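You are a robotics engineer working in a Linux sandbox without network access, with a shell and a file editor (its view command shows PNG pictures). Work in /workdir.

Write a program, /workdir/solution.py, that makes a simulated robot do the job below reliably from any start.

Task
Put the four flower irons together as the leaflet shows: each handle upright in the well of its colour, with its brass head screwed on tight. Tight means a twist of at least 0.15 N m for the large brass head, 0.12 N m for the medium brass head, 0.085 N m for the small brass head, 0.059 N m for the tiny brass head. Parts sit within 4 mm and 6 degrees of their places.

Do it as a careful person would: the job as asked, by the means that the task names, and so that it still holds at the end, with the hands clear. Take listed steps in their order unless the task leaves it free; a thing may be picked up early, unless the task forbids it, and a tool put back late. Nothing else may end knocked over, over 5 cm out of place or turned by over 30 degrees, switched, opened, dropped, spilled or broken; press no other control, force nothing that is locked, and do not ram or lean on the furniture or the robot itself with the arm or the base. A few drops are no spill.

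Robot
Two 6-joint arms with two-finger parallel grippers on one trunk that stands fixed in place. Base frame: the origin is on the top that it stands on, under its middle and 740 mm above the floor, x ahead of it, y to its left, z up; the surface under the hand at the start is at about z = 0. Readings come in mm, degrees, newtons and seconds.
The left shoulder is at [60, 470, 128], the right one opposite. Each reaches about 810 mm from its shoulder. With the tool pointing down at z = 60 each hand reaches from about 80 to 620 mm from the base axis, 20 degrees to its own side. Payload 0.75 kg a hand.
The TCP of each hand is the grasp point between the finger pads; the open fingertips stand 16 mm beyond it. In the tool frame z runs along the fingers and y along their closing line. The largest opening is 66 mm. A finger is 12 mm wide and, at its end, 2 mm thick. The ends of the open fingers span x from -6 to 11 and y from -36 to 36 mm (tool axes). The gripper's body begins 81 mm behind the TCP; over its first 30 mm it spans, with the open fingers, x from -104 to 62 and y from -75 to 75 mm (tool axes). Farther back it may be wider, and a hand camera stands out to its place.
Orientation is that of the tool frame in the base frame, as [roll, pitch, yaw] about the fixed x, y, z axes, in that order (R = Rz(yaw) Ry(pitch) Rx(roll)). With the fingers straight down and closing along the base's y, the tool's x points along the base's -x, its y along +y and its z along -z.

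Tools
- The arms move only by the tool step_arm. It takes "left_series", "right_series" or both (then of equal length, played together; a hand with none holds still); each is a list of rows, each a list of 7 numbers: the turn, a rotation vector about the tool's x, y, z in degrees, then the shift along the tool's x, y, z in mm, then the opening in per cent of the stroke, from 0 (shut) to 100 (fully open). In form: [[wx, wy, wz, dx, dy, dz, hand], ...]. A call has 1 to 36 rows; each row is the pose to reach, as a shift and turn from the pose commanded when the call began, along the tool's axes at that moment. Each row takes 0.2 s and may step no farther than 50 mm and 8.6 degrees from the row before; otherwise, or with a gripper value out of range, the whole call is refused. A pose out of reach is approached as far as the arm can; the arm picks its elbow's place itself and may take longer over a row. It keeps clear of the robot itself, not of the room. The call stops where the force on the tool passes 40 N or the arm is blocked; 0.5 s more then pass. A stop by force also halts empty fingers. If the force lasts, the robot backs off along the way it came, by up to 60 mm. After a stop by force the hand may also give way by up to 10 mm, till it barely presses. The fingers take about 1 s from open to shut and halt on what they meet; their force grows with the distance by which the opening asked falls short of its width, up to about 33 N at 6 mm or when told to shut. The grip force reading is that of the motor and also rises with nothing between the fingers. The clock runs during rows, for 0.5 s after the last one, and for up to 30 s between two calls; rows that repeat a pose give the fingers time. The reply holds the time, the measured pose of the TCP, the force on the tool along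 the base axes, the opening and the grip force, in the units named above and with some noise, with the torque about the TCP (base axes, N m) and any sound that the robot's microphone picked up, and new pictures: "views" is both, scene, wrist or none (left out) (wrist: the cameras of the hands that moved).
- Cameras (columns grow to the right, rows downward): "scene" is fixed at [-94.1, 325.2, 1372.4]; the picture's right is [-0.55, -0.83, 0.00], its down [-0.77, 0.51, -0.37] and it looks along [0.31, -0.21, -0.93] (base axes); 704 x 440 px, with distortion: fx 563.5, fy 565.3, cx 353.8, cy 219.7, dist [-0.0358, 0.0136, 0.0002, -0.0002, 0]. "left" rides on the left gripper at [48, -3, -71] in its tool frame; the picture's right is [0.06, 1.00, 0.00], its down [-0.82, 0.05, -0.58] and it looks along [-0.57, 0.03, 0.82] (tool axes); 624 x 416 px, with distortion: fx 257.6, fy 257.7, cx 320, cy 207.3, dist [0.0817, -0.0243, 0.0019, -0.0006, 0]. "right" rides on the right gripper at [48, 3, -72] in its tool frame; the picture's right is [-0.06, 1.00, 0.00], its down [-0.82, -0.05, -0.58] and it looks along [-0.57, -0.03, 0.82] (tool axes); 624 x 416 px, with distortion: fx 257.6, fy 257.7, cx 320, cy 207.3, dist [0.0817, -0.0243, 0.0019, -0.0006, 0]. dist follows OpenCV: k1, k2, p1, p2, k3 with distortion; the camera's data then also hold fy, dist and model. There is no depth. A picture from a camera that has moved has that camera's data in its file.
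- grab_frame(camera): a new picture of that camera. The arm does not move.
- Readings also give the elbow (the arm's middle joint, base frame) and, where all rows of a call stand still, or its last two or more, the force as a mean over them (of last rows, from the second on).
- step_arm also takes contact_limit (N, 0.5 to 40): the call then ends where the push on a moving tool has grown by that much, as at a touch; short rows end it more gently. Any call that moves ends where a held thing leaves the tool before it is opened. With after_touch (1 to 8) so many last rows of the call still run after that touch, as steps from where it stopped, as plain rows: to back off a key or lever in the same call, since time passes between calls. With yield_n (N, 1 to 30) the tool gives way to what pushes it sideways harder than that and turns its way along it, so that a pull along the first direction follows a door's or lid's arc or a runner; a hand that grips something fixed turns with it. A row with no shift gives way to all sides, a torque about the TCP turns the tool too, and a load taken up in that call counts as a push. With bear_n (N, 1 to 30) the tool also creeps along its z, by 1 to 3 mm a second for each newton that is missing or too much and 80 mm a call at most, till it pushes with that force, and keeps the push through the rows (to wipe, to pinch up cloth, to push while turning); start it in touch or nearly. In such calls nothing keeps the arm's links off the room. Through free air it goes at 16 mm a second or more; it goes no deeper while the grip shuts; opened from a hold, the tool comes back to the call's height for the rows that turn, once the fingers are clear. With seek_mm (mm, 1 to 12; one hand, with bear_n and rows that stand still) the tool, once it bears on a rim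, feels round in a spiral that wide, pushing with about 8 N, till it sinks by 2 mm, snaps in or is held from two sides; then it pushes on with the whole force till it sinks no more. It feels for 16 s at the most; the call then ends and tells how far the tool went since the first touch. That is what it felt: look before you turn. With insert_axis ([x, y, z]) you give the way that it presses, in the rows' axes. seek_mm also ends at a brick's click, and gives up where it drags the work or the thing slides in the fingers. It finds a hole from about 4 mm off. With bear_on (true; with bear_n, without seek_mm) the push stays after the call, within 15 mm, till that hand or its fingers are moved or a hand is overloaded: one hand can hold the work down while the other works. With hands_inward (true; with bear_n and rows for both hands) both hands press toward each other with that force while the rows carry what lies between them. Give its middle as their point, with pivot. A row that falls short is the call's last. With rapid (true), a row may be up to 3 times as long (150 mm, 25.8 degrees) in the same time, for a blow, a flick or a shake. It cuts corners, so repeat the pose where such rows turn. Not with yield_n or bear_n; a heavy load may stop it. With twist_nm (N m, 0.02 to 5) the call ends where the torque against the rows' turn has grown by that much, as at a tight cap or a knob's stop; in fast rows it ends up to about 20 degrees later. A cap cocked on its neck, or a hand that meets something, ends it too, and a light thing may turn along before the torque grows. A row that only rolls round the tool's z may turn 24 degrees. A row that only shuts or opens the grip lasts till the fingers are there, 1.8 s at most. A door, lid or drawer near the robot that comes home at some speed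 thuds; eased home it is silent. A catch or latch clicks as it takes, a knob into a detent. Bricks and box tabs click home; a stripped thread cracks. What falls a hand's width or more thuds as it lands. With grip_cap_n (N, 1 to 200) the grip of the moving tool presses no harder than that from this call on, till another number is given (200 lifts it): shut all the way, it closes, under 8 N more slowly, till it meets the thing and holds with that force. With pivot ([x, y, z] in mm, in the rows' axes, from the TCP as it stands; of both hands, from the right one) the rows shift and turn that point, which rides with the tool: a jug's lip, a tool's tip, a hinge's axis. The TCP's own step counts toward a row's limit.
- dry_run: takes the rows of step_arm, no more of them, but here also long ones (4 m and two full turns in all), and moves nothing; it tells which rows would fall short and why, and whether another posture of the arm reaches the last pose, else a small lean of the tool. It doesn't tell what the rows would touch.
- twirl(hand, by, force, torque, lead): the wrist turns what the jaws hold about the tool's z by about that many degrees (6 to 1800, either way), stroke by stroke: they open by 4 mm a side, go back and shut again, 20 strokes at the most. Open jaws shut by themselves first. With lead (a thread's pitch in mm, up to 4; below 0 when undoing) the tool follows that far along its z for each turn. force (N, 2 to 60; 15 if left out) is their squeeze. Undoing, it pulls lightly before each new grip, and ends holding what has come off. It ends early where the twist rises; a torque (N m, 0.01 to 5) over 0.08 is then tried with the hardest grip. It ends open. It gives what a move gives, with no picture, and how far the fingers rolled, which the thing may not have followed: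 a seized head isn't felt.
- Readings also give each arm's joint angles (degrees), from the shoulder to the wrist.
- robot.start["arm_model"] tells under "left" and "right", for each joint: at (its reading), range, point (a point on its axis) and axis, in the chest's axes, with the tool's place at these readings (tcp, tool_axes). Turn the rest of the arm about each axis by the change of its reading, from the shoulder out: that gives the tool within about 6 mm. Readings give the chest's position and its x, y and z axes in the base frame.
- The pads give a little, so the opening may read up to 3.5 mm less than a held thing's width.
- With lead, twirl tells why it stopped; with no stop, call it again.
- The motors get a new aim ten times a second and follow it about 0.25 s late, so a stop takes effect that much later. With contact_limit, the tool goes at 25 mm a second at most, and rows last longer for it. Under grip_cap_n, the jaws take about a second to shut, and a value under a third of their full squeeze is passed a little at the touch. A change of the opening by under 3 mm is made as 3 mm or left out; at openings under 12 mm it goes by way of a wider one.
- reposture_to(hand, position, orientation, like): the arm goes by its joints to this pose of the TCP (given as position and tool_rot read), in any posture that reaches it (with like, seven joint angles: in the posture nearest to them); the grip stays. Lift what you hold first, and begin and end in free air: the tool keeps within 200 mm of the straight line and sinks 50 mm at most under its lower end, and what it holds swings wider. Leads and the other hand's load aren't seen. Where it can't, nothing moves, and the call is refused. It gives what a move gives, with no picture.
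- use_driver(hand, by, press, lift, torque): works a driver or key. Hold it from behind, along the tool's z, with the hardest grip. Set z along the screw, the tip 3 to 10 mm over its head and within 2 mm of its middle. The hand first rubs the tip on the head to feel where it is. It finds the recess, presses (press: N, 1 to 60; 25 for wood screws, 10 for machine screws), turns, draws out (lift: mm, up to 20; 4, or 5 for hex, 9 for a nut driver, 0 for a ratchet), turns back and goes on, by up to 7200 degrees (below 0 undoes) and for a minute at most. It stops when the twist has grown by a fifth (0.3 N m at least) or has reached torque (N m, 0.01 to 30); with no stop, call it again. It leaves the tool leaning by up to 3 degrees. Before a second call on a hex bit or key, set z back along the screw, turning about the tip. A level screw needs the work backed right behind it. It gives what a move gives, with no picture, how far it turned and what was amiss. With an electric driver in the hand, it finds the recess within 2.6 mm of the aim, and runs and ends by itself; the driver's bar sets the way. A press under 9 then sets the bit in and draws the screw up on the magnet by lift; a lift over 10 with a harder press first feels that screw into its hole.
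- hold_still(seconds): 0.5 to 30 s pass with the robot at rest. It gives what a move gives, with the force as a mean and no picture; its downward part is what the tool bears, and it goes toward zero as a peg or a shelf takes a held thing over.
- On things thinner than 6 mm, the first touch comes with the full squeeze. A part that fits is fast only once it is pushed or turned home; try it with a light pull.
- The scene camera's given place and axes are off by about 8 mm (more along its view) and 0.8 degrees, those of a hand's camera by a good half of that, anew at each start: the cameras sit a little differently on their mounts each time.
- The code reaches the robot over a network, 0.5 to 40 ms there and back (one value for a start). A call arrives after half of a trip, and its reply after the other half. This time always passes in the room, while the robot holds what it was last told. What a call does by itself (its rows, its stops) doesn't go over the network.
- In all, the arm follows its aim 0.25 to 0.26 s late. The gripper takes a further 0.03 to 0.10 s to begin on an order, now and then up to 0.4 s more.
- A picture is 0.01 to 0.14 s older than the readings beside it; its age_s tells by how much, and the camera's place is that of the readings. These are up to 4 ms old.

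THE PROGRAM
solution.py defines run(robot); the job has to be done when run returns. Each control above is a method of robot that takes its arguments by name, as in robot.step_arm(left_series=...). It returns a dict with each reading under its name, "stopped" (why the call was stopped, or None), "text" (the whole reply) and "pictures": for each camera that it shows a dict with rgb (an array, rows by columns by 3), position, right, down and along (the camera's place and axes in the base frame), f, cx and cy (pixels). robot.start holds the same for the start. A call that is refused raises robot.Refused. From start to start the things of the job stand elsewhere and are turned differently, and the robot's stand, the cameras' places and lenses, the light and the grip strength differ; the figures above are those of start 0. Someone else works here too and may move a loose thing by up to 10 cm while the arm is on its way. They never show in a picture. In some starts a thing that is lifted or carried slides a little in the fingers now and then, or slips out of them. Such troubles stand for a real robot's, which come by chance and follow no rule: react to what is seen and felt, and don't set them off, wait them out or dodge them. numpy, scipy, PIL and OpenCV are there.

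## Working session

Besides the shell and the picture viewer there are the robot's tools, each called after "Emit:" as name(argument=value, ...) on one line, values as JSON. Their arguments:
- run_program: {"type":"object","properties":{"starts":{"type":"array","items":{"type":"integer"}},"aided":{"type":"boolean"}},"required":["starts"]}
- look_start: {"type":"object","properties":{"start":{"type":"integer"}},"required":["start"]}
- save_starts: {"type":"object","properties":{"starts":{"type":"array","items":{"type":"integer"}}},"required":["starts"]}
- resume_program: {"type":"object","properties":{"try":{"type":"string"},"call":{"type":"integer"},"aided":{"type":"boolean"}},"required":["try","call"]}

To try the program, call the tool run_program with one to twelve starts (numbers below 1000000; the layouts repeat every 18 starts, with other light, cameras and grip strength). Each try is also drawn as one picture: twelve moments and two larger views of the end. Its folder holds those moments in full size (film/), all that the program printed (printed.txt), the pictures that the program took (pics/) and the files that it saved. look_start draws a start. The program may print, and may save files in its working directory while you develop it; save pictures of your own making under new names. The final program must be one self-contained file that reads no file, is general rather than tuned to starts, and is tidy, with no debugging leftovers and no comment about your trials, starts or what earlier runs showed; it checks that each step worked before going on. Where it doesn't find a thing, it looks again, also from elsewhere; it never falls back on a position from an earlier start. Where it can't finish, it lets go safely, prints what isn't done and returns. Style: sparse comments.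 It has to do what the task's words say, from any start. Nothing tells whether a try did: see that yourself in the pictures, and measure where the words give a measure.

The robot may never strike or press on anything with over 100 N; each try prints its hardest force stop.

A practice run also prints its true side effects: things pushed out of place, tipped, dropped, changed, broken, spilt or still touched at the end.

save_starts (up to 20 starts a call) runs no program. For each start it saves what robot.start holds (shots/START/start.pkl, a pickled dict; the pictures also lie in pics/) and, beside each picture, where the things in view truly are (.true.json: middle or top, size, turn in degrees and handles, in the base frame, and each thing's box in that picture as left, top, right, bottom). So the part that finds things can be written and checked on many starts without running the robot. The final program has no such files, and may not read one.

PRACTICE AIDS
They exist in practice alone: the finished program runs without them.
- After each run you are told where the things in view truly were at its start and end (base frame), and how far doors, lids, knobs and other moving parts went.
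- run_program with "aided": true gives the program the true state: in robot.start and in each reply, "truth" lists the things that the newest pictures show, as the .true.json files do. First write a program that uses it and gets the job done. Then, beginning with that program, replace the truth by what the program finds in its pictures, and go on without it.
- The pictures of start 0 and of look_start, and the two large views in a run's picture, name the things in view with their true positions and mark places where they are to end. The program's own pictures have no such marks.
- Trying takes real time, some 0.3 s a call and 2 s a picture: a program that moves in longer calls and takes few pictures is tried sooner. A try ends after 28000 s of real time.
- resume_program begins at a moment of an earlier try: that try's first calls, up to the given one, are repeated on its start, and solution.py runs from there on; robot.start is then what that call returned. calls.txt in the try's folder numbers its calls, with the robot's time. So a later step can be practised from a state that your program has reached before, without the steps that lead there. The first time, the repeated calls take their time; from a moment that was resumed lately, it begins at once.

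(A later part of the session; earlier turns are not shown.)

```bash
cd /workdir; cat src/d_arm.py src/e_parts.py
```

```text
# -------------------------------------------------------------------- arms

FULL_OPENING = 66.
JOINT_PLAY = np.array([0.22, 0.5, 0.25, 0.1, 0.08, 0.25])


class Arm:
    """One arm: its true pose, and moves that make up for the joints' sag and friction."""

    def __init__(self, robot, side, latest, pair):
        self.robot, self.side, self.latest, self.pair = robot, side, latest, pair
        self.sign = 1 if side == 'right' else -1
        self.forget()
        self.sag = np.zeros(6)
        self.part = self.hold = None
        self.aim, self.opening = self.reported, FULL_OPENING
        self.mount = inv(self.reported) @ View(robot.start['pictures'][side]).reported

    def forget(self):
        self.offsets, self.mount_error, self.sightings, self.gain = np.zeros(6), np.zeros(6), [], np.ones(3)

    def reading(self, name):
        return np.array(self.latest[f'{self.side}_{name}'], float)

    @property
    def reported(self):
        return pose(Rotation.from_euler('xyz', self.reading('tool_rot'), degrees=True).as_matrix(),
                    self.reading('position'))

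    @property
    def motors(self):
        return np.delete(self.reading('joint angles'), 2)

    @property
    def q(self):
        return self.motors + self.offsets

    @property
    def wound(self):
        """How far the wrist is rolled in the way that tightens."""
        return self.sign * self.q[5]

    @property
    def correction(self):
        return forward(self.sign, self.q) @ inv(forward(self.sign, self.motors))

    @property
    def T(self):
        return self.correction @ self.reported

    @property
    def width(self):
        return float(self.reading('width'))

    @property
    def camera(self):
        """The camera's true pose in the tool frame."""
        return self.mount @ nudge(self.mount_error)

    @property
    def anchored(self):
        """Whether the hand grips a part that stands in the stand."""
        return self.part is not None and self.part.T is not None

    def spheres(self):
        return hand_spheres(self.width, () if self.part is None else carried(self.hold, self.part.spheres))

    def call(self, tool, **arguments):
        reply = getattr(self.robot, tool)(**arguments)
        self.latest.update(reply)
        return reply

    def play(self, aims, **options):
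        """Sends poses as rows."""
        for first in range(0, len(aims), 36):
            batch = aims[first:first + 36]
            rows = [[*map(float, twist(inv(self.aim) @ T)), 100 * self.opening / FULL_OPENING] for T in batch]
            reply = self.call('step_arm', **{self.side + '_series': rows}, **options)
            self.aim = batch[-1]
            dbg('  ', self.side, len(rows), 'rows', 'at', self.T[:3, 3], 'lag', (self.reported - self.aim)[:3, 3], 'F', self.reading('wrist_force'), 'w', self.width, self.latest[self.side + '_grasp_force'], 't', reply['t'], reply['stopped'] or '', options or '')  #DBG
            if 'out of reach' in reply['text']: dbg('#     ', [l for l in reply['text'].split('\n') if 'out of reach' in l][0][55:170])  #DBG
            if reply['stopped']:
                for arm in self.pair:
                    arm.aim = arm.reported
            for arm in self.pair:
                if arm.part is not None and arm.width < 3:
                    raise Trouble(f'the {arm.part.name} has slipped out of the fingers')
            if reply['stopped']:
                raise Trouble(f'the {self.side} arm {reply["stopped"].split(";")[0]}')
            if norm((self.reported - self.aim)[:3, 3]) > 80:
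                self.aim = self.reported
                raise Trouble(f'the {self.side} arm fell short')

    def learn_sag(self, moved):
        aimed = inverse(self.sign, self.aim)
        if aimed is not None:
            lead = aimed - self.motors
            sag = np.where(abs(moved) > 0.15, lead - np.sign(moved) * JOINT_PLAY,
                           np.clip(self.sag, lead - JOINT_PLAY, lead + JOINT_PLAY))
            self.sag = np.clip(sag, -5, 5)

    def follow(self, path, speed=1., rest=0, touching=False):
        """Moves through true joint angles, leading each joint by its sag and friction."""
        aimed = inverse(self.sign, self.aim)
        last = self.q
        lead = self.sag if aimed is None else aimed - self.motors
        aims = [self.aim]
        for q in path:
            lead = np.where(abs(q - last) > 0.1, self.sag + np.sign(q - last) * JOINT_PLAY, lead)
            last = np.where(abs(q - last) > 0.1, q, last)
            aims.append(forward(self.sign, np.clip(q - self.offsets + lead, JOINT_LOW + 0.5, JOINT_HIGH - 0.5)))
        cost = np.cumsum([0] + [max(norm(d[3:]) / 40, norm(d[:3]) / 7.5, 1e-6) / speed
                                for d in (twist(inv(a) @ b) for a, b in zip(aims, aims[1:]))])
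        marks = np.interp(np.linspace(0, cost[-1], int(np.ceil(cost[-1])) + 1)[1:], cost, np.arange(len(aims)))
        index = np.minimum(marks.astype(int), len(aims) - 2)
        rows = [blend(aims[i], aims[i + 1], m - i) for i, m in zip(index, marks)]
        before = self.motors
        self.play(rows + rows[-1:] * rest)
        if not touching:
            self.learn_sag(path[-1] - path[-10] if len(path) > 20 else self.motors - before)

    def move(self, T, speed=0.4, rest=0, touching=False):
        """Moves the tool along a straight line."""
        now = self.T
        d = twist(inv(now) @ T)
        n = int(max(norm(d[3:]) / 8, norm(d[:3]) / 3)) + 1
        path = [inverse(self.sign, attainable(self.sign, blend(now, T, k / n))) for k in range(1, n + 1)]
        if any(q is None for q in path) or abs(np.diff([self.q] + path, axis=0)).max() > 45:
            raise Trouble('a pose is out of reach')
        self.follow(path, speed, rest, touching)

    def settle(self, T, point, tolerance, tries=3, touching=False):
        """Moves until the tool's point lies where it would at T. Returns by how far it misses that."""
        for _ in range(tries):
            self.move(T, 0.25, touching=touching)
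            miss = apply(self.T, point) - apply(T, point)
            dbg('     settle', miss)  #DBG
            if norm(miss / tolerance) < 1:
                break
        return norm(miss)

    def push(self, way, rows=3):
        """Shifts the aim, for the soft joints to press with."""
        self.play([shifted(self.aim, way * k / rows) for k in range(1, rows + 1)])

    def roll(self, degrees):
        """Turns the tool about its z. Returns the torque with which the wrist turns it then."""
        rows = int(abs(degrees) / 23.6) + 1
        self.play([self.aim @ pose(turn(degrees * k / rows * Z)) for k in range(1, rows + 1)])
        return -self.reading('ft_torque') @ self.reported[:3, 2]

    def grip(self, opening, force=200):
        self.opening = float(np.clip(opening, 0, FULL_OPENING))
        self.play([self.aim] * 3, grip_cap_n=force)

    def look(self):
        view = View(self.robot.grab_frame(camera=self.side)['pictures'][self.side])
        view.arm, view.motors = self, self.motors
        return self.locate(view)

    def locate(self, view):
        """Gives a view of this arm's camera its true pose and colours."""
        if (view.gain != self.gain).any():
            view.balance(self.gain)
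        view.on_tool = inv(forward(self.sign, view.motors)) @ view.reported
        view.T = forward(self.sign, view.motors + self.offsets) @ view.on_tool @ nudge(self.mount_error)
        view.tool = view.T @ inv(self.camera)
        return view

# ------------------------------------------------------- handles and heads

PAD, EYE = np.array([2., 0, 7]), np.array([48., 0, -72])  # the middle of the pads and the camera, in the tool frame


def hold_at(s, slant, skew=0, depth=PAD[2]):
    """A part's pose in the tool frame when the point s of its axis lies between the pads."""
    return pose(turn(skew * Z) @ turn(-slant * Y), [PAD[0], 0, depth]) @ pose(p=-s * Z)


def pivots(*degrees):
    """Turns of a held part about the line between the pads, in the tool frame."""
    return [pose(turn(a * Y), PAD) @ pose(p=-PAD) for a in degrees]


class Part:
    """A turned part along the z axis of its pose T; the profile holds (z, radius)."""

    def __init__(self, name, colour, profile):
        self.name, self.colour, self.profile = name, colour, np.array(profile, float)
        self.T, self.lost = None, True

    def radius(self, s):
        return np.interp(s, *self.profile.T, left=-1, right=-1)

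    def flanks(self, eye, s):
        """Outline points beside the axis, with tangents and normals, in the part's frame."""
        r, slope = self.radius(s), (self.radius(s + 0.4) - self.radius(s - 0.4)) / 0.8
        towards = unit(eye * [1, 1, 0])
        cos = (r + slope * (eye[2] - s)) / max(norm(eye[:2]), 1e-3)
        s, r, slope, cos = (np.tile(a[abs(cos) < 0.9], 2)[:, None] for a in (s, r, slope, cos))
        side = np.repeat([1, -1], len(s) // 2)[:, None]
        radial = cos * towards + side * np.sqrt(1 - cos ** 2) * np.cross(Z, towards)
        return s * Z + r * radial, unit(Z + slope * radial), unit(radial - slope * Z)

    def end(self, eye, rings, way):
        """Outline points round a convex end."""
        sight = unit(rings[0, 0] * Z - eye)
        across = unit(np.cross(sight, Z))
        a = np.radians(np.linspace(-60, 60, 9))[:, None]
        out = np.cos(a) * way * np.cross(across, sight) + np.sin(a) * across
        best = rings[(out[:, 2:] * rings[:, 0] + norm(out[:, :2])[:, None] * rings[:, 1]).argmax(1)]
        return best[:, :1] * Z + best[:, 1:] * unit(out * [1, 1, 0]), np.cross(out, sight), out

    def outline(self, eye):
        P, tangent, outward = (np.concatenate(a) for a in zip(*self.contours(eye)))
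        ray = P[:, None] + unit(eye - P)[:, None] * np.arange(4, 130, 3)[:, None]
        seen = ~(norm(ray[..., :2]) < self.radius(ray[..., 2]) - 0.15).any(1)
        return P[seen], tangent[seen], outward[seen]


class Handle(Part):
    LENGTH, PAINT, BULGE, WAIST, FERRULE_RADIUS = 132., 118., 98., 74., 9.6
    length, girth, roundness, shaft, thick, middle = LENGTH, 12., 0.6, (4, 114), (10, 105), WAIST
    spheres = chain(12 * Z, 120 * Z, 14)

    def __init__(self, colour):
        super().__init__(colour + ' handle', colour, [
            (0, 8.5), (2, 11.3), (7, 13.3), (14, 13.5), (48, 13.5), (self.WAIST, 10.4), (self.BULGE, 14),
            (self.PAINT, 10), (self.PAINT + 0.1, self.FERRULE_RADIUS), (self.LENGTH, self.FERRULE_RADIUS)])

    def lookalikes(self, T):
        return [T, T @ pose(turn(180 * X), self.PAINT * Z)]

    def lying(self, T):
        """T made level, or None if it is not nearly so."""
        middle = apply(T, self.middle * Z)
        if abs(T[2, 2]) < 0.2 and middle[2] < 32:
            axis = unit(T[:3, 2] * [1, 1, 0])
            return along(axis, np.r_[middle[:2], np.clip(middle[2], 14, 23)] - self.middle * axis)

    def holds(self):
        """Ways to carry it: cost, pose in the tool frame, width, and whether it can be put in so."""
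        return [(abs(slant - 105) / 15 + cost, hold_at(s, slant), 2 * self.radius(s), slant > 90 and s > 60)
                for slant in (60, 75, 90, 97, 105, 120, 135) for s, cost in ((self.WAIST, 0), (self.BULGE, 2), (35, 2))]

    def contours(self, eye):
        radial = np.array([heading(azimuth(eye) + a) for a in range(-48, 49, 12)])
        return [self.flanks(eye, np.arange(9, 116, 3.)), self.end(eye, self.profile[:3], -1),
                (self.PAINT * Z + 10 * radial, np.cross(Z, radial), np.tile(Z, (len(radial), 1)))]


class Head(Part):
    STEM, STUD = 59., 7.
    roundness, thick, middle = 1., (0, 0), 0.

    def __init__(self, size, ball, stud, tight):
        self.ball, self.stud, self.stem, self.tight = ball / 2, stud / 2, stud / 2 + 1.5, tight
        self.length = self.ball + self.STEM
        self.girth, self.shaft = self.ball, (self.ball + 5, self.length - self.STUD)
        arc = np.linspace(np.pi, np.arcsin(self.stem / self.ball), 24)
        shoulder_at = self.length - self.STUD
        self.spheres = np.r_[[[0, 0, 0, self.ball]], chain((self.ball + 4) * Z, (self.length - 3) * Z, self.stem + 1)]
        self.twist, self.inspected = 0., False
        super().__init__(size + ' head', 'brass', [
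            *zip(self.ball * np.cos(arc), self.ball * np.sin(arc)), (shoulder_at, self.stem),
            (shoulder_at + 0.1, self.stud), (self.length - 1.2, self.stud), (self.length, self.stud - 1.2)])

    @property
    def tightened(self):
        return self.twist > 1.3 * self.tight

    def lookalikes(self, T):
        return [T]

    def lying(self, T):
        """T as it rests on the table, or None if it is not nearly so."""
        if T[2, 3] < self.ball + 8 and abs(T[2, 2]) < 0.45:
            axis = unit(T[:3, 2] * [1, 1, 0]) - Z * (self.ball - self.stud) / self.length
            return along(axis, np.r_[T[:2, 3], self.ball])

    def stud_shows(self, hold, margin):
        """Whether the hand's camera sees the stud, by so many degrees, beside the ball."""
        ball, stud = apply(hold, [0 * Z, (self.length - 10) * Z]) - EYE
        return angle(ball, stud) > np.degrees(np.arcsin(self.ball / norm(ball))) + margin

    def holds(self):
        """Ways to carry it: cost, pose in the tool frame, width, and whether it can be put in so."""
        ways, depth = [], max(7, 18.5 - self.ball)
        for slant, skew in itertools.product((80, 95, 72, 65, 110, 50, 30, 8, -12, -25), (0, -18, 18, -35, 35)):
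            hold = hold_at(0, slant, skew, depth)
            if skew == 0 or slant > 60 and self.ball * heading(skew)[0] - self.stem > 11 * abs(heading(skew)[1]):
                ways.append((min(abs(slant - 80) / 40, 1.5) + abs(skew) / 20, hold, 2 * self.ball,
                             skew == 0 and self.stud_shows(hold, 5)))
        depth = max(7, 17.5 - self.ball + (self.ball + 16) * (self.ball - self.stud) / self.length)
        return ways + [(2 + (self.ball / 15) ** 3 + abs(abs(slant) - 80) / 40, hold_at(self.ball + 16, slant, 0, depth),
                        2 * self.stem, False) for slant in (-110, -95, -80, -65, 65, 80, 95, 110)]

    def contours(self, eye):
        sight, k = unit(eye), self.ball / norm(eye)
        u = unit(np.cross(sight, Z))
        a = np.radians(np.arange(0, 360, 10))[:, None]
        out = np.cos(a) * u + np.sin(a) * np.cross(sight, u)
        P = self.ball * (k * sight + np.sqrt(max(1 - k * k, 0)) * out)
        away = P[:, 2] < 0.8 * self.ball
        contours = [(P[away], np.cross(sight, out)[away], out[away]),
                    self.flanks(eye, np.arange(self.ball + 3, self.length - self.STUD - 1, 2.5))]
        stud = [self.flanks(eye, self.length - np.array([5.5, 4, 2.5])), self.end(eye, self.profile[-4:], 1)]
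        return contours + stud * int(eye[2] > 25)


def part_edges(view, part, T, reach, held):
    """Outline points of the part, and where they are found in the picture."""
    camera = inv(T) @ view.T
    P, tangent, outward = part.outline(camera[:3, 3])
    uv, n, steps, colours, _ = view.profiles(P, tangent, outward, reach + 2.5, camera)
    painted = tint(colours, part.colour) > 0.5
    if painted.sum() < 10:
        return P[:0], uv[:0], n[:0], len(P)
    tone = chroma(colours)
    foreign = np.minimum(norm(tone - np.median(tone[painted], 0)), 0.9)
    if part.colour == 'brass':
        foreign *= 1 - ramp(colours[..., 0], 190, 230) * ramp(colours[..., 0] - colours[..., 2], 5, 20)
    total = np.cumsum(foreign, 1)
    inside, outside = (total[:, 5:-7] - total[:, :-12]) / 5, (total[:, 11:-1] - total[:, 6:-6]) / 5
    offset, height = peaks((outside - inside) * ramp(-inside, -0.65, -0.4), steps[6:-6])
    near = view.sample(view.smooth, uv[:, None] + (offset[:, None] + np.arange(-2, 2.1, 0.5))[..., None] * n[:, None])
    contrast = near[:, -1] - near[:, 0]
    level = np.clip(np.sum((near - near[:, :1]) * contrast[:, None], -1) / (norm(contrast) ** 2 + 1)[:, None], 0, 1)
    found = uv + (offset + 2.25 - 0.5 * level.sum(1))[:, None] * n
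    inner = (found > 4).all(1) & (found < np.array(view.rgb.shape[1::-1]) - 5).all(1)
    open_view = inner & (held | ~view.blind(found + 1.5 * n) & view.open_to(apply(T, P)))
    ok = open_view & (height > 0.12)
    return P[ok], found[ok], n[ok], open_view.sum()


def fit_part(part, T, views, prior, reaches=(12, 8, 5, 3, 2), held=False):
    """Fits the part's pose to its outline; returns the pose, the points that agree and their share."""
    for reach in reaches:
        edges = [part_edges(v, part, T, reach, held) for v in views]

        def moved(x):
            return T @ nudge([x[0], x[1], 0, *x[2:]])

        def misfit(x):
            M = moved(x)
            return np.concatenate([np.sum((v.project(apply(M, P)) - uv) * n, 1)
                                   for v, (P, uv, n, _) in zip(views, edges)])

        x = np.zeros(5)
        for _ in range(4):
            r, J = jacobian(misfit, x)
            w = 1 / np.sqrt(1 + (r / (0.25 * reach)) ** 2) / 0.8
            r0, J0 = jacobian(lambda y: np.r_[0.05 * y, prior(moved(y))], x)
            x = x - np.linalg.lstsq(np.r_[J * w[:, None], J0], np.r_[r * w, r0], rcond=None)[0]
        agree = int((abs(misfit(x)) < 1.2).sum())
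        fit_part.last = (edges, misfit(x))  #DBG
        T = moved(x)
    return T, agree, agree / max(sum(e[3] for e in edges), 1)


def near_pose(T, mm, degrees, s=0.):
    """A prior that keeps the point s of the axis, and the axis, near those of T."""
    return lambda M: np.r_[(M - T)[:3] @ [0, 0, s, 1] / mm, (M - T)[:3, 2] / np.radians(degrees)]


def best_fit(part, T, views, mm, degrees, held=False, starts=(np.eye(4),)):
    """The pose near T that fits the views best, and the share of its outline that they show."""
    prior, best = near_pose(T, mm, degrees, part.middle), (T, 0, 0)
    for reaches in ((10, 6, 4, 3, 2), (26, 18, 12, 8, 5, 3, 2)):
        for start in starts:
            fit = fit_part(part, start @ T, views, prior, reaches, held)
            dbg('      refit', part.name, reaches[0], 'shift', (fit[0] - T)[:3] @ [0, 0, part.middle, 1], 'axis', np.degrees((fit[0] - T)[:3, 2]), fit[1], round(fit[2], 2))  #DBG
            best = max(best, fit, key=lambda f: (f[1] >= 14) * f[2] * f[1] ** 0.7)
        if best[1] >= 20 and best[2] > 0.65:
            break
    return best[0], best[2]


def refit(*arguments, **options):
    """The part's pose near where it is expected, or None if the views do not show it there."""
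    T, share = best_fit(*arguments, **options)
    return T if share > 0.38 else None


def find_bore(view, guess, radius, span=8.):
    """The middle of the ferrule's top as it appears in the level plane through guess, or None."""
    res, margin = 0.25, 48
    ticks = np.arange(-span - margin * res, span + margin * res + 0.1, res)
    uv = view.project(guess + np.stack(np.meshgrid(ticks, ticks, [0], indexing='ij'), -1)[:, :, 0])
    plan = np.log(np.maximum(view.sample(view.smooth, uv, how=cv2.INTER_CUBIC), 0) + 20)
    inner = np.arange(margin, len(ticks) - margin)
    shifts = np.stack(np.meshgrid(inner, inner, indexing='ij'), -1).reshape(-1, 1, 2)
    around = np.array([heading(a)[:2] for a in range(0, 360, 10)])

    def ring(r):
        return view.sample(plan, (shifts + around * r / res)[..., ::-1])

    face, score = ring(radius + 1.2), 0
    for rim in Handle.FERRULE_RADIUS + np.array([-0.3, 0.1, 0.5]):
        inside = ring(rim - 0.7)
        tone = np.median(np.concatenate([inside, face], 1), 1)[:, None]
        edge = ramp(norm(inside - tone), 0.35, 0.12) * np.tanh(norm(ring(rim + 0.7) - inside) / 0.4)
        hole = ramp(norm(face - tone), 0.35, 0.12) * np.tanh(norm(ring(radius - 0.6) - face) / 0.6)
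        score = np.maximum(score, (edge + 0.5 * hole).mean(1) * ramp(np.ptp(tone[:, 0], axis=1), 0.45, 0.3))
    dbg('      bore', ticks[shifts[score.argmax(), 0]], round(score.max(), 2))  #DBG
    if score.max() > 0.3:
        return guess + np.r_[ticks[shifts[score > 0.95 * score.max(), 0]].mean(0), 0]
```

```bash
cd /workdir; cat src/f_room.py src/g_find.py
```

```text
# ----------------------------------------------------- obstacles and paths

def finger_points():
    """Points on one shut finger, from its sections: z, least and greatest x, thickness."""
    sections = np.array([(-75, -25, 28, 24), (-42, -25, 28, 23), (-20, -16, 17, 15), (0, -8, 11, 8), (16, -2, 8, 2)])
    points = []
    for z in (16, 8, 0, -10, -20, -31, -42, -53, -64):
        low, high, thick = (np.interp(z, sections[:, 0], sections[:, k]) for k in (1, 2, 3))
        points += [(x, y, z, 0) for x in np.linspace(low, high, 2 + (z < 0)) for y in (0.11 * (16 - z), thick)]
    return np.array(points)


FINGER = finger_points()
HAND_BODY = np.array([(x, y, -88, 21) for x in (-25, -4, 17) for y in np.linspace(-62, 62, 6)] + [
    (-15, 0, -118, 38), (-60, 0, -117, 32), (-90, 0, -117, 38), (48, 0, -84, 24), (30, 0, -105, 24),
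    (0, 0, -160, 44), (0, 0, -200, 50)])
FIXTURES = np.concatenate(
    [chain([0, 0, 0], [0, 0, 30], 55), chain([0, 0, 60], [0, 0, 100], 42), chain([0, 0, 90], [-170, 0, 590], 28)]
    + [chain(shoulder(s) * [1, 1, 0.2], shoulder(s) + 15 * Z, 74) for s in (-1, 1)]
    + [[(*(shoulder(s) * [1, 1, 0] + 90 * heading(a)), 26) for a in range(0, 360, 20)] for s in (-1, 1)])
TRAVEL = np.array([18., 95.])  # clearance on the way: from the things, and from the table
JOINT_LEVER = np.array([9., 9., 8., 4., 4., 2.])
EASY_LOW, EASY_HIGH = np.array([-60, -70, 29, -166, 14, -168]), np.array([135, 66, 170, 168, 123.5, 168])


def hand_spheres(opening, load=()):
    finger = FINGER + [0, opening / 2, 0, 0]
    return np.concatenate([finger, finger * [1, -1, 1, 1], HAND_BODY, np.reshape(load, (-1, 4))])


def arm_spheres(sign, q, hand):
    elbow, wrist, T = links(sign, q)
    upper = np.linspace(shoulder(sign), elbow, 7)[4:6]
    return np.concatenate([carried(T, hand), np.c_[np.r_[upper, np.linspace(elbow, wrist, 8)[:7]],
                                                   [45, 48, 66, 48, 42, 42, 46, 54, 54]]])


def reach(sign, T):
    """Joint angles for a pose that is well within reach, else None."""
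    q = inverse(sign, T)
    return q if q is not None and (q > EASY_LOW).all() and (q < EASY_HIGH).all() else None


def strain(q):
    """From 0 in the middle of the joints' ranges to 1 at the end of one."""
    return ramp(np.minimum(q - EASY_LOW, EASY_HIGH - q).min(), 20, 0) ** 2


def sphere_gaps(A, B):
    """Each sphere of A's distance from the nearest one of B."""
    square = np.sum(A[:, :3] ** 2, 1)[:, None] + np.sum(B[:, :3] ** 2, 1) - 2 * A[:, :3] @ B[:, :3].T
    return (np.sqrt(np.maximum(square, 0)) - B[:, 3]).min(1) - A[:, 3]


def upright_box(T, size):
    """A box that stands on the table: its middle's pose and its size."""
    return shifted(T, size[2] / 2 * Z), size


class Room:
    """The boxes and spheres that one arm has to keep clear of."""

    def __init__(self, sign, hand, boxes, spheres):
        self.sign, self.hand, self.spheres = sign, hand, spheres
        self.boxes = np.array([inv(T) for T, _ in boxes])
        self.half = np.array([size for _, size in boxes], float)[:, None] / 2

    def gaps(self, S):
        d = abs(S[:, :3] @ self.boxes[:, :3, :3].transpose(0, 2, 1) + self.boxes[:, None, :3, 3]) - self.half
        to_boxes = (norm(np.maximum(d, 0)) + np.minimum(d.max(-1), 0)).min(0)
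        return np.minimum(to_boxes - S[:, 3], sphere_gaps(S, self.spheres))

    def margins(self, q):
        """The distance of each piece of the arm from the things, and from the table."""
        S = arm_spheres(self.sign, q, self.hand)
        return np.c_[self.gaps(S), S[:, 2] - S[:, 3]]

    def clearance(self, q):
        return self.margins(q).min(0)

    def route(self, start, goal):
        """Joint angles on a short free way; only near its ends may it be as tight as they are."""
        poses = [forward(self.sign, q) for q in (start, goal)]
        exits = [reach(self.sign, shifted(backed(T, back), up * Z)) for T in poses
                 for up, back in ((0, 40), (50, 0), (50, 50), (0, 100), (120, 0), (200, 30))]

        def spare(q):
            point = forward(self.sign, q)[:3, 3]
            needs = [least + widening * max(norm(point - T[:3, 3]) - 40, 0) for T, least in zip(poses, tightest)]
            return (self.margins(q) - np.minimum(np.minimum(*needs), TRAVEL)).min()

        for slack, widening in ((2, 0.25), (6, 0.1)):
            tightest = [np.maximum(M.min(0), np.minimum(M, 5)) - slack for M in map(self.margins, (start, goal))]
            way = road([start, goal] + [q for q in exits if q is not None and spare(q) > 0], spare)
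            if way is not None:
                return np.concatenate([np.linspace(a, b, int(abs(a - b).max() / 2) + 2)[1:] for a, b in zip(way, way[1:])])
        raise Trouble('there is no free way')


def passable(a, b, spare):
    length, t = abs(b - a) @ JOINT_LEVER + 1e-6, 0
    while t < 1 and (room := spare(a + t * (b - a))) >= 0:
        t += (room + 8) / length
    return t >= 1


def road(nodes, spare):
    """A way from the first node to the second on a road map that grows until there is one, or None."""
    known, rng = {}, np.random.default_rng(0)
    for _ in range(10):
        Q = np.array(nodes)
        while True:
            cost = norm((Q[:, None] - Q) * JOINT_LEVER) + 30
            cost[:2, 2:] *= 1 + cost[:2, 2:] / 3000
            for (i, j), free in known.items():
                cost[i, j] *= free
            before = dijkstra(np.triu(cost, 1), directed=False, indices=1, return_predecessors=True)[1]
            if before[0] < 0:
                break
            way = [0]
            while way[-1] != 1:
                way.append(before[way[-1]])
            for i, j in map(sorted, zip(way, way[1:])):
                if (i, j) not in known:
                    known[i, j] = passable(Q[i], Q[j], spare)
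                if not known[i, j]:
                    break
            else:
                return Q[way]
        tried = Q[0] + rng.random((40, 1)) * (Q[1] - Q[0]) + rng.normal(size=(40, 6)) * [20, 18, 18, 35, 25, 50]
        nodes += [q for q in np.clip(tried, EASY_LOW, EASY_HIGH) if spare(q) > 5][:8]


# ----------------------------------------------------------- finding things

BLOCK_SIZE, LEAFLET_WIDTH = np.array([70., 240., 42.]), 420.
BLOCK_EDGES = box_edges(BLOCK_SIZE, [], 0)
TABLE_MIDDLE, TABLE_SPAN = np.array([290., 0.]), np.array([330., 640.])


def find_leaflet(views):
    """The middle of the leaflet's lower edge, with x pointing away from the robot."""
    def foot(u, v, outside):
        return np.where(abs(u) > 20, 0, np.where(abs(v) < LEAFLET_WIDTH / 2, np.sign(u), -1. * (u > 0) * (outside < 30)))

    score, place, _ = best_match([v for v in views if v.eye[2] > 200], 'paper', 0, (480, 30), (130, 220),
                                 (40, LEAFLET_WIDTH), foot, range(-24, 25, 2))
    dbg('leaflet', score, place[:2, 3], azimuth(place[:, 0]))  #DBG
    return place if score > 0.4 else None


def find_block(views, stand, rack):
    def other_wood(P):
        return (abs(apply(inv(stand), P)) < STAND_SIZE / 2 + [6, 6, 99]).all(-1) | (norm(P[..., :2] - rack) < 140)

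    score, place, _ = best_match([v for v in views if v.eye[2] > 200], 'wood', BLOCK_SIZE[2], TABLE_MIDDLE,
                                 (260, 480), BLOCK_SIZE, plain_top, range(-90, 90, 4), ignore=other_wood)
    if score < 0.65:
        return None
    for reach in (6, 4, 3, 2):
        edges = [box_edge_points(v, BLOCK_EDGES, inv(place) @ v.T, reach) for v in views]

        def moved(x):
            return place @ nudge([0, 0, *x, 0])

        def misfit(x):
            P = apply(moved(x), BLOCK_EDGES[0])
            return np.concatenate([0.1 * x] + [np.sum((v.project(P) - uv) * n, 1)[ok] for v, (ok, uv, n) in zip(views, edges)])

        place = moved(least_squares(misfit, np.zeros(3), loss='cauchy', f_scale=reach / 4).x)
    dbg('block', score, place[:2, 3], azimuth(place[:, 0]))  #DBG
    return place


def ball_votes(views, part, C):
    """How well a ball of the part's colour and girth at each of the places C fits the views."""
    a = np.radians(np.arange(0, 360, 30))[:, None]
    rings = np.repeat([[0.65 * part.girth], [1.1 * part.girth + 2.5]], 12, 0)
    total = np.zeros(len(C))
    for view in views:
        seen = view.sees(C)
        if seen.any():
            sight = unit(C[seen] - view.eye)[:, None]
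            u = unit(np.cross(sight, view.T[:3, 1]))
            P = C[seen, None] + rings * np.tile(np.cos(a) * u + np.sin(a) * np.cross(sight, u), (2, 1))
            paint = view.sample(view.paint(part.colour), view.project(P))
            weight = ramp(norm(C[seen] - view.eye), 750, 300)
            total[seen] += weight * (paint[:, :12].mean(1) - part.roundness * paint[:, 12:].mean(1) - 0.25)
    return total


def shaft_votes(views, part, origins, axes):
    """How well the part's shaft fits the views at each of these poses."""
    s = np.linspace(*part.shaft, 10)
    r = part.radius(s)
    across = np.concatenate([0.5 * r, -0.5 * r, r + 3.5, -r - 3.5])[:, None]
    spine = origins[:, None] + np.tile(s, 4)[:, None] * axes[:, None]
    total = np.zeros(len(axes))
    for view in views:
        side = unit(np.cross(axes, origins - view.eye))
        paint = view.sample(view.paint(part.colour), view.project(spine + across * side[:, None])).reshape(-1, 4, 10)
        fits = (paint[:, 0] + paint[:, 1] - paint[:, 2] - paint[:, 3]) / 2 - 0.15
        total += ramp(norm(origins - view.eye), 750, 300) * (fits * view.sees(spine[:, :10])).mean(1)
    return total


def blob_places(views, part):
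    """Places along the lines of sight through the thickest points of the part's colour."""
    places = [np.zeros((0, 3))]
    for view in views:
        mask = cv2.morphologyEx((view.paint(part.colour) > 0.4).astype(np.uint8), cv2.MORPH_CLOSE, np.ones((5, 5)))
        depth = cv2.distanceTransform(mask, cv2.DIST_L2, 5)
        rows, columns = np.nonzero((depth > 2) & (depth >= cv2.dilate(depth, np.ones((11, 11)))))
        order = np.argsort(-depth[rows, columns])[:60]
        if len(order):
            rows, columns = rows[order], columns[order]
            rays = view.rays(np.c_[columns, rows])
            ranges = np.arange(60, 700, 6.)
            P = view.eye + rays[:, None] * ranges[:, None]
            size = (depth[rows, columns][:, None] + 0.5) * ranges * (rays @ view.T[:3, 2])[:, None] / view.K[0, 0]
            places.append(P[(size > 0.5 * part.girth) & (size < 1.4 * part.girth)])
    P = np.concatenate(places)
    return P[(P[:, 2] > part.girth - 5) & (P[:, 2] < 125) & (abs(P[:, :2] - TABLE_MIDDLE) < TABLE_SPAN).all(1)]


def likely_poses(views, part, bench):
    """The likeliest poses of a loose part, each with a score."""
    rng = np.random.default_rng(0)
    C = blob_places(views, part)
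    C = C[bench.vacant(C)]
    votes, found = ball_votes(views, part, C), []
    for _ in range(4):
        if not len(C) or votes.max() < 0.2:
            break
        c = C[votes.argmax()]
        votes[norm(C - c) < 0.6 * part.length] = 0
        for spread in (3, 1.5):
            near = np.maximum(c + spread * rng.normal(size=(100, 3)), [-999, -999, part.girth - 4])
            c = near[ball_votes(views, part, near).argmax()]
        seeing = [v for v in views if norm(v.eye - c) < 600 and v.sees(c + 8 * np.r_[np.eye(3), -np.eye(3)]).any()]
        seeing = sorted(seeing, key=lambda v: norm(v.eye - c))[:10]
        axes = unit(rng.normal(size=(2500, 3)))
        origins = c - axes * rng.uniform(*part.thick, (2500, 1))
        for spread in (1, 0.5, 0.25):
            above = np.minimum(origins[:, 2], origins[:, 2] + part.length * axes[:, 2]) > -2
            best = np.repeat(np.argsort(-np.where(above, shaft_votes(seeing, part, origins, axes), -99))[:8], 40)
            T = along(axes[best[0]], origins[best[0]])
            jitter = spread * rng.normal(size=(2, len(best), 3))
            middle = origins[best] + np.mean(part.thick) * axes[best] + np.ptp(part.thick) / 20 * jitter[0]
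            axes = unit(axes[best] + 0.08 * jitter[1])
            origins = middle - np.mean(part.thick) * axes
        for M in part.lookalikes(T) if seeing else []:
            M, mm, degrees = bench.at_rest(part, M, 5, 6)
            M, agree, share = fit_part(part, M, seeing, near_pose(M, mm, degrees, part.middle), (6, 4, 3, 2))
            share *= 1 if np.min(degrees) < 6 else 0.85
            dbg('   candidate', part.name, M[:3, 3], M[:3, 2], agree, round(share, 2), len(seeing))  #DBG
            if agree >= 20 and share > 0.25:
                found.append((share * agree / (agree + 30), M))
    return sorted(found, key=lambda offer: -offer[0])


def find_parts(views, parts, bench):
    """The pose of each part that is seen; parts of one colour compete for what is there."""
    found, taken = {}, np.zeros((0, 3))
    offers = [(score, part, T) for part in parts for score, T in likely_poses(views, part, bench)]
    for score, part, T in sorted(offers, key=lambda offer: -offer[0]):
        spine = apply(T, np.arange(0, part.length, 6)[:, None] * Z)
        if part not in found and (norm(spine[:, None] - taken) < 10).any(1).mean() < 0.2:
            found[part], taken = T, np.r_[taken, spine]
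            dbg('   found', part.name, T[:3, 3], T[:3, 2], score)  #DBG
    return found
```

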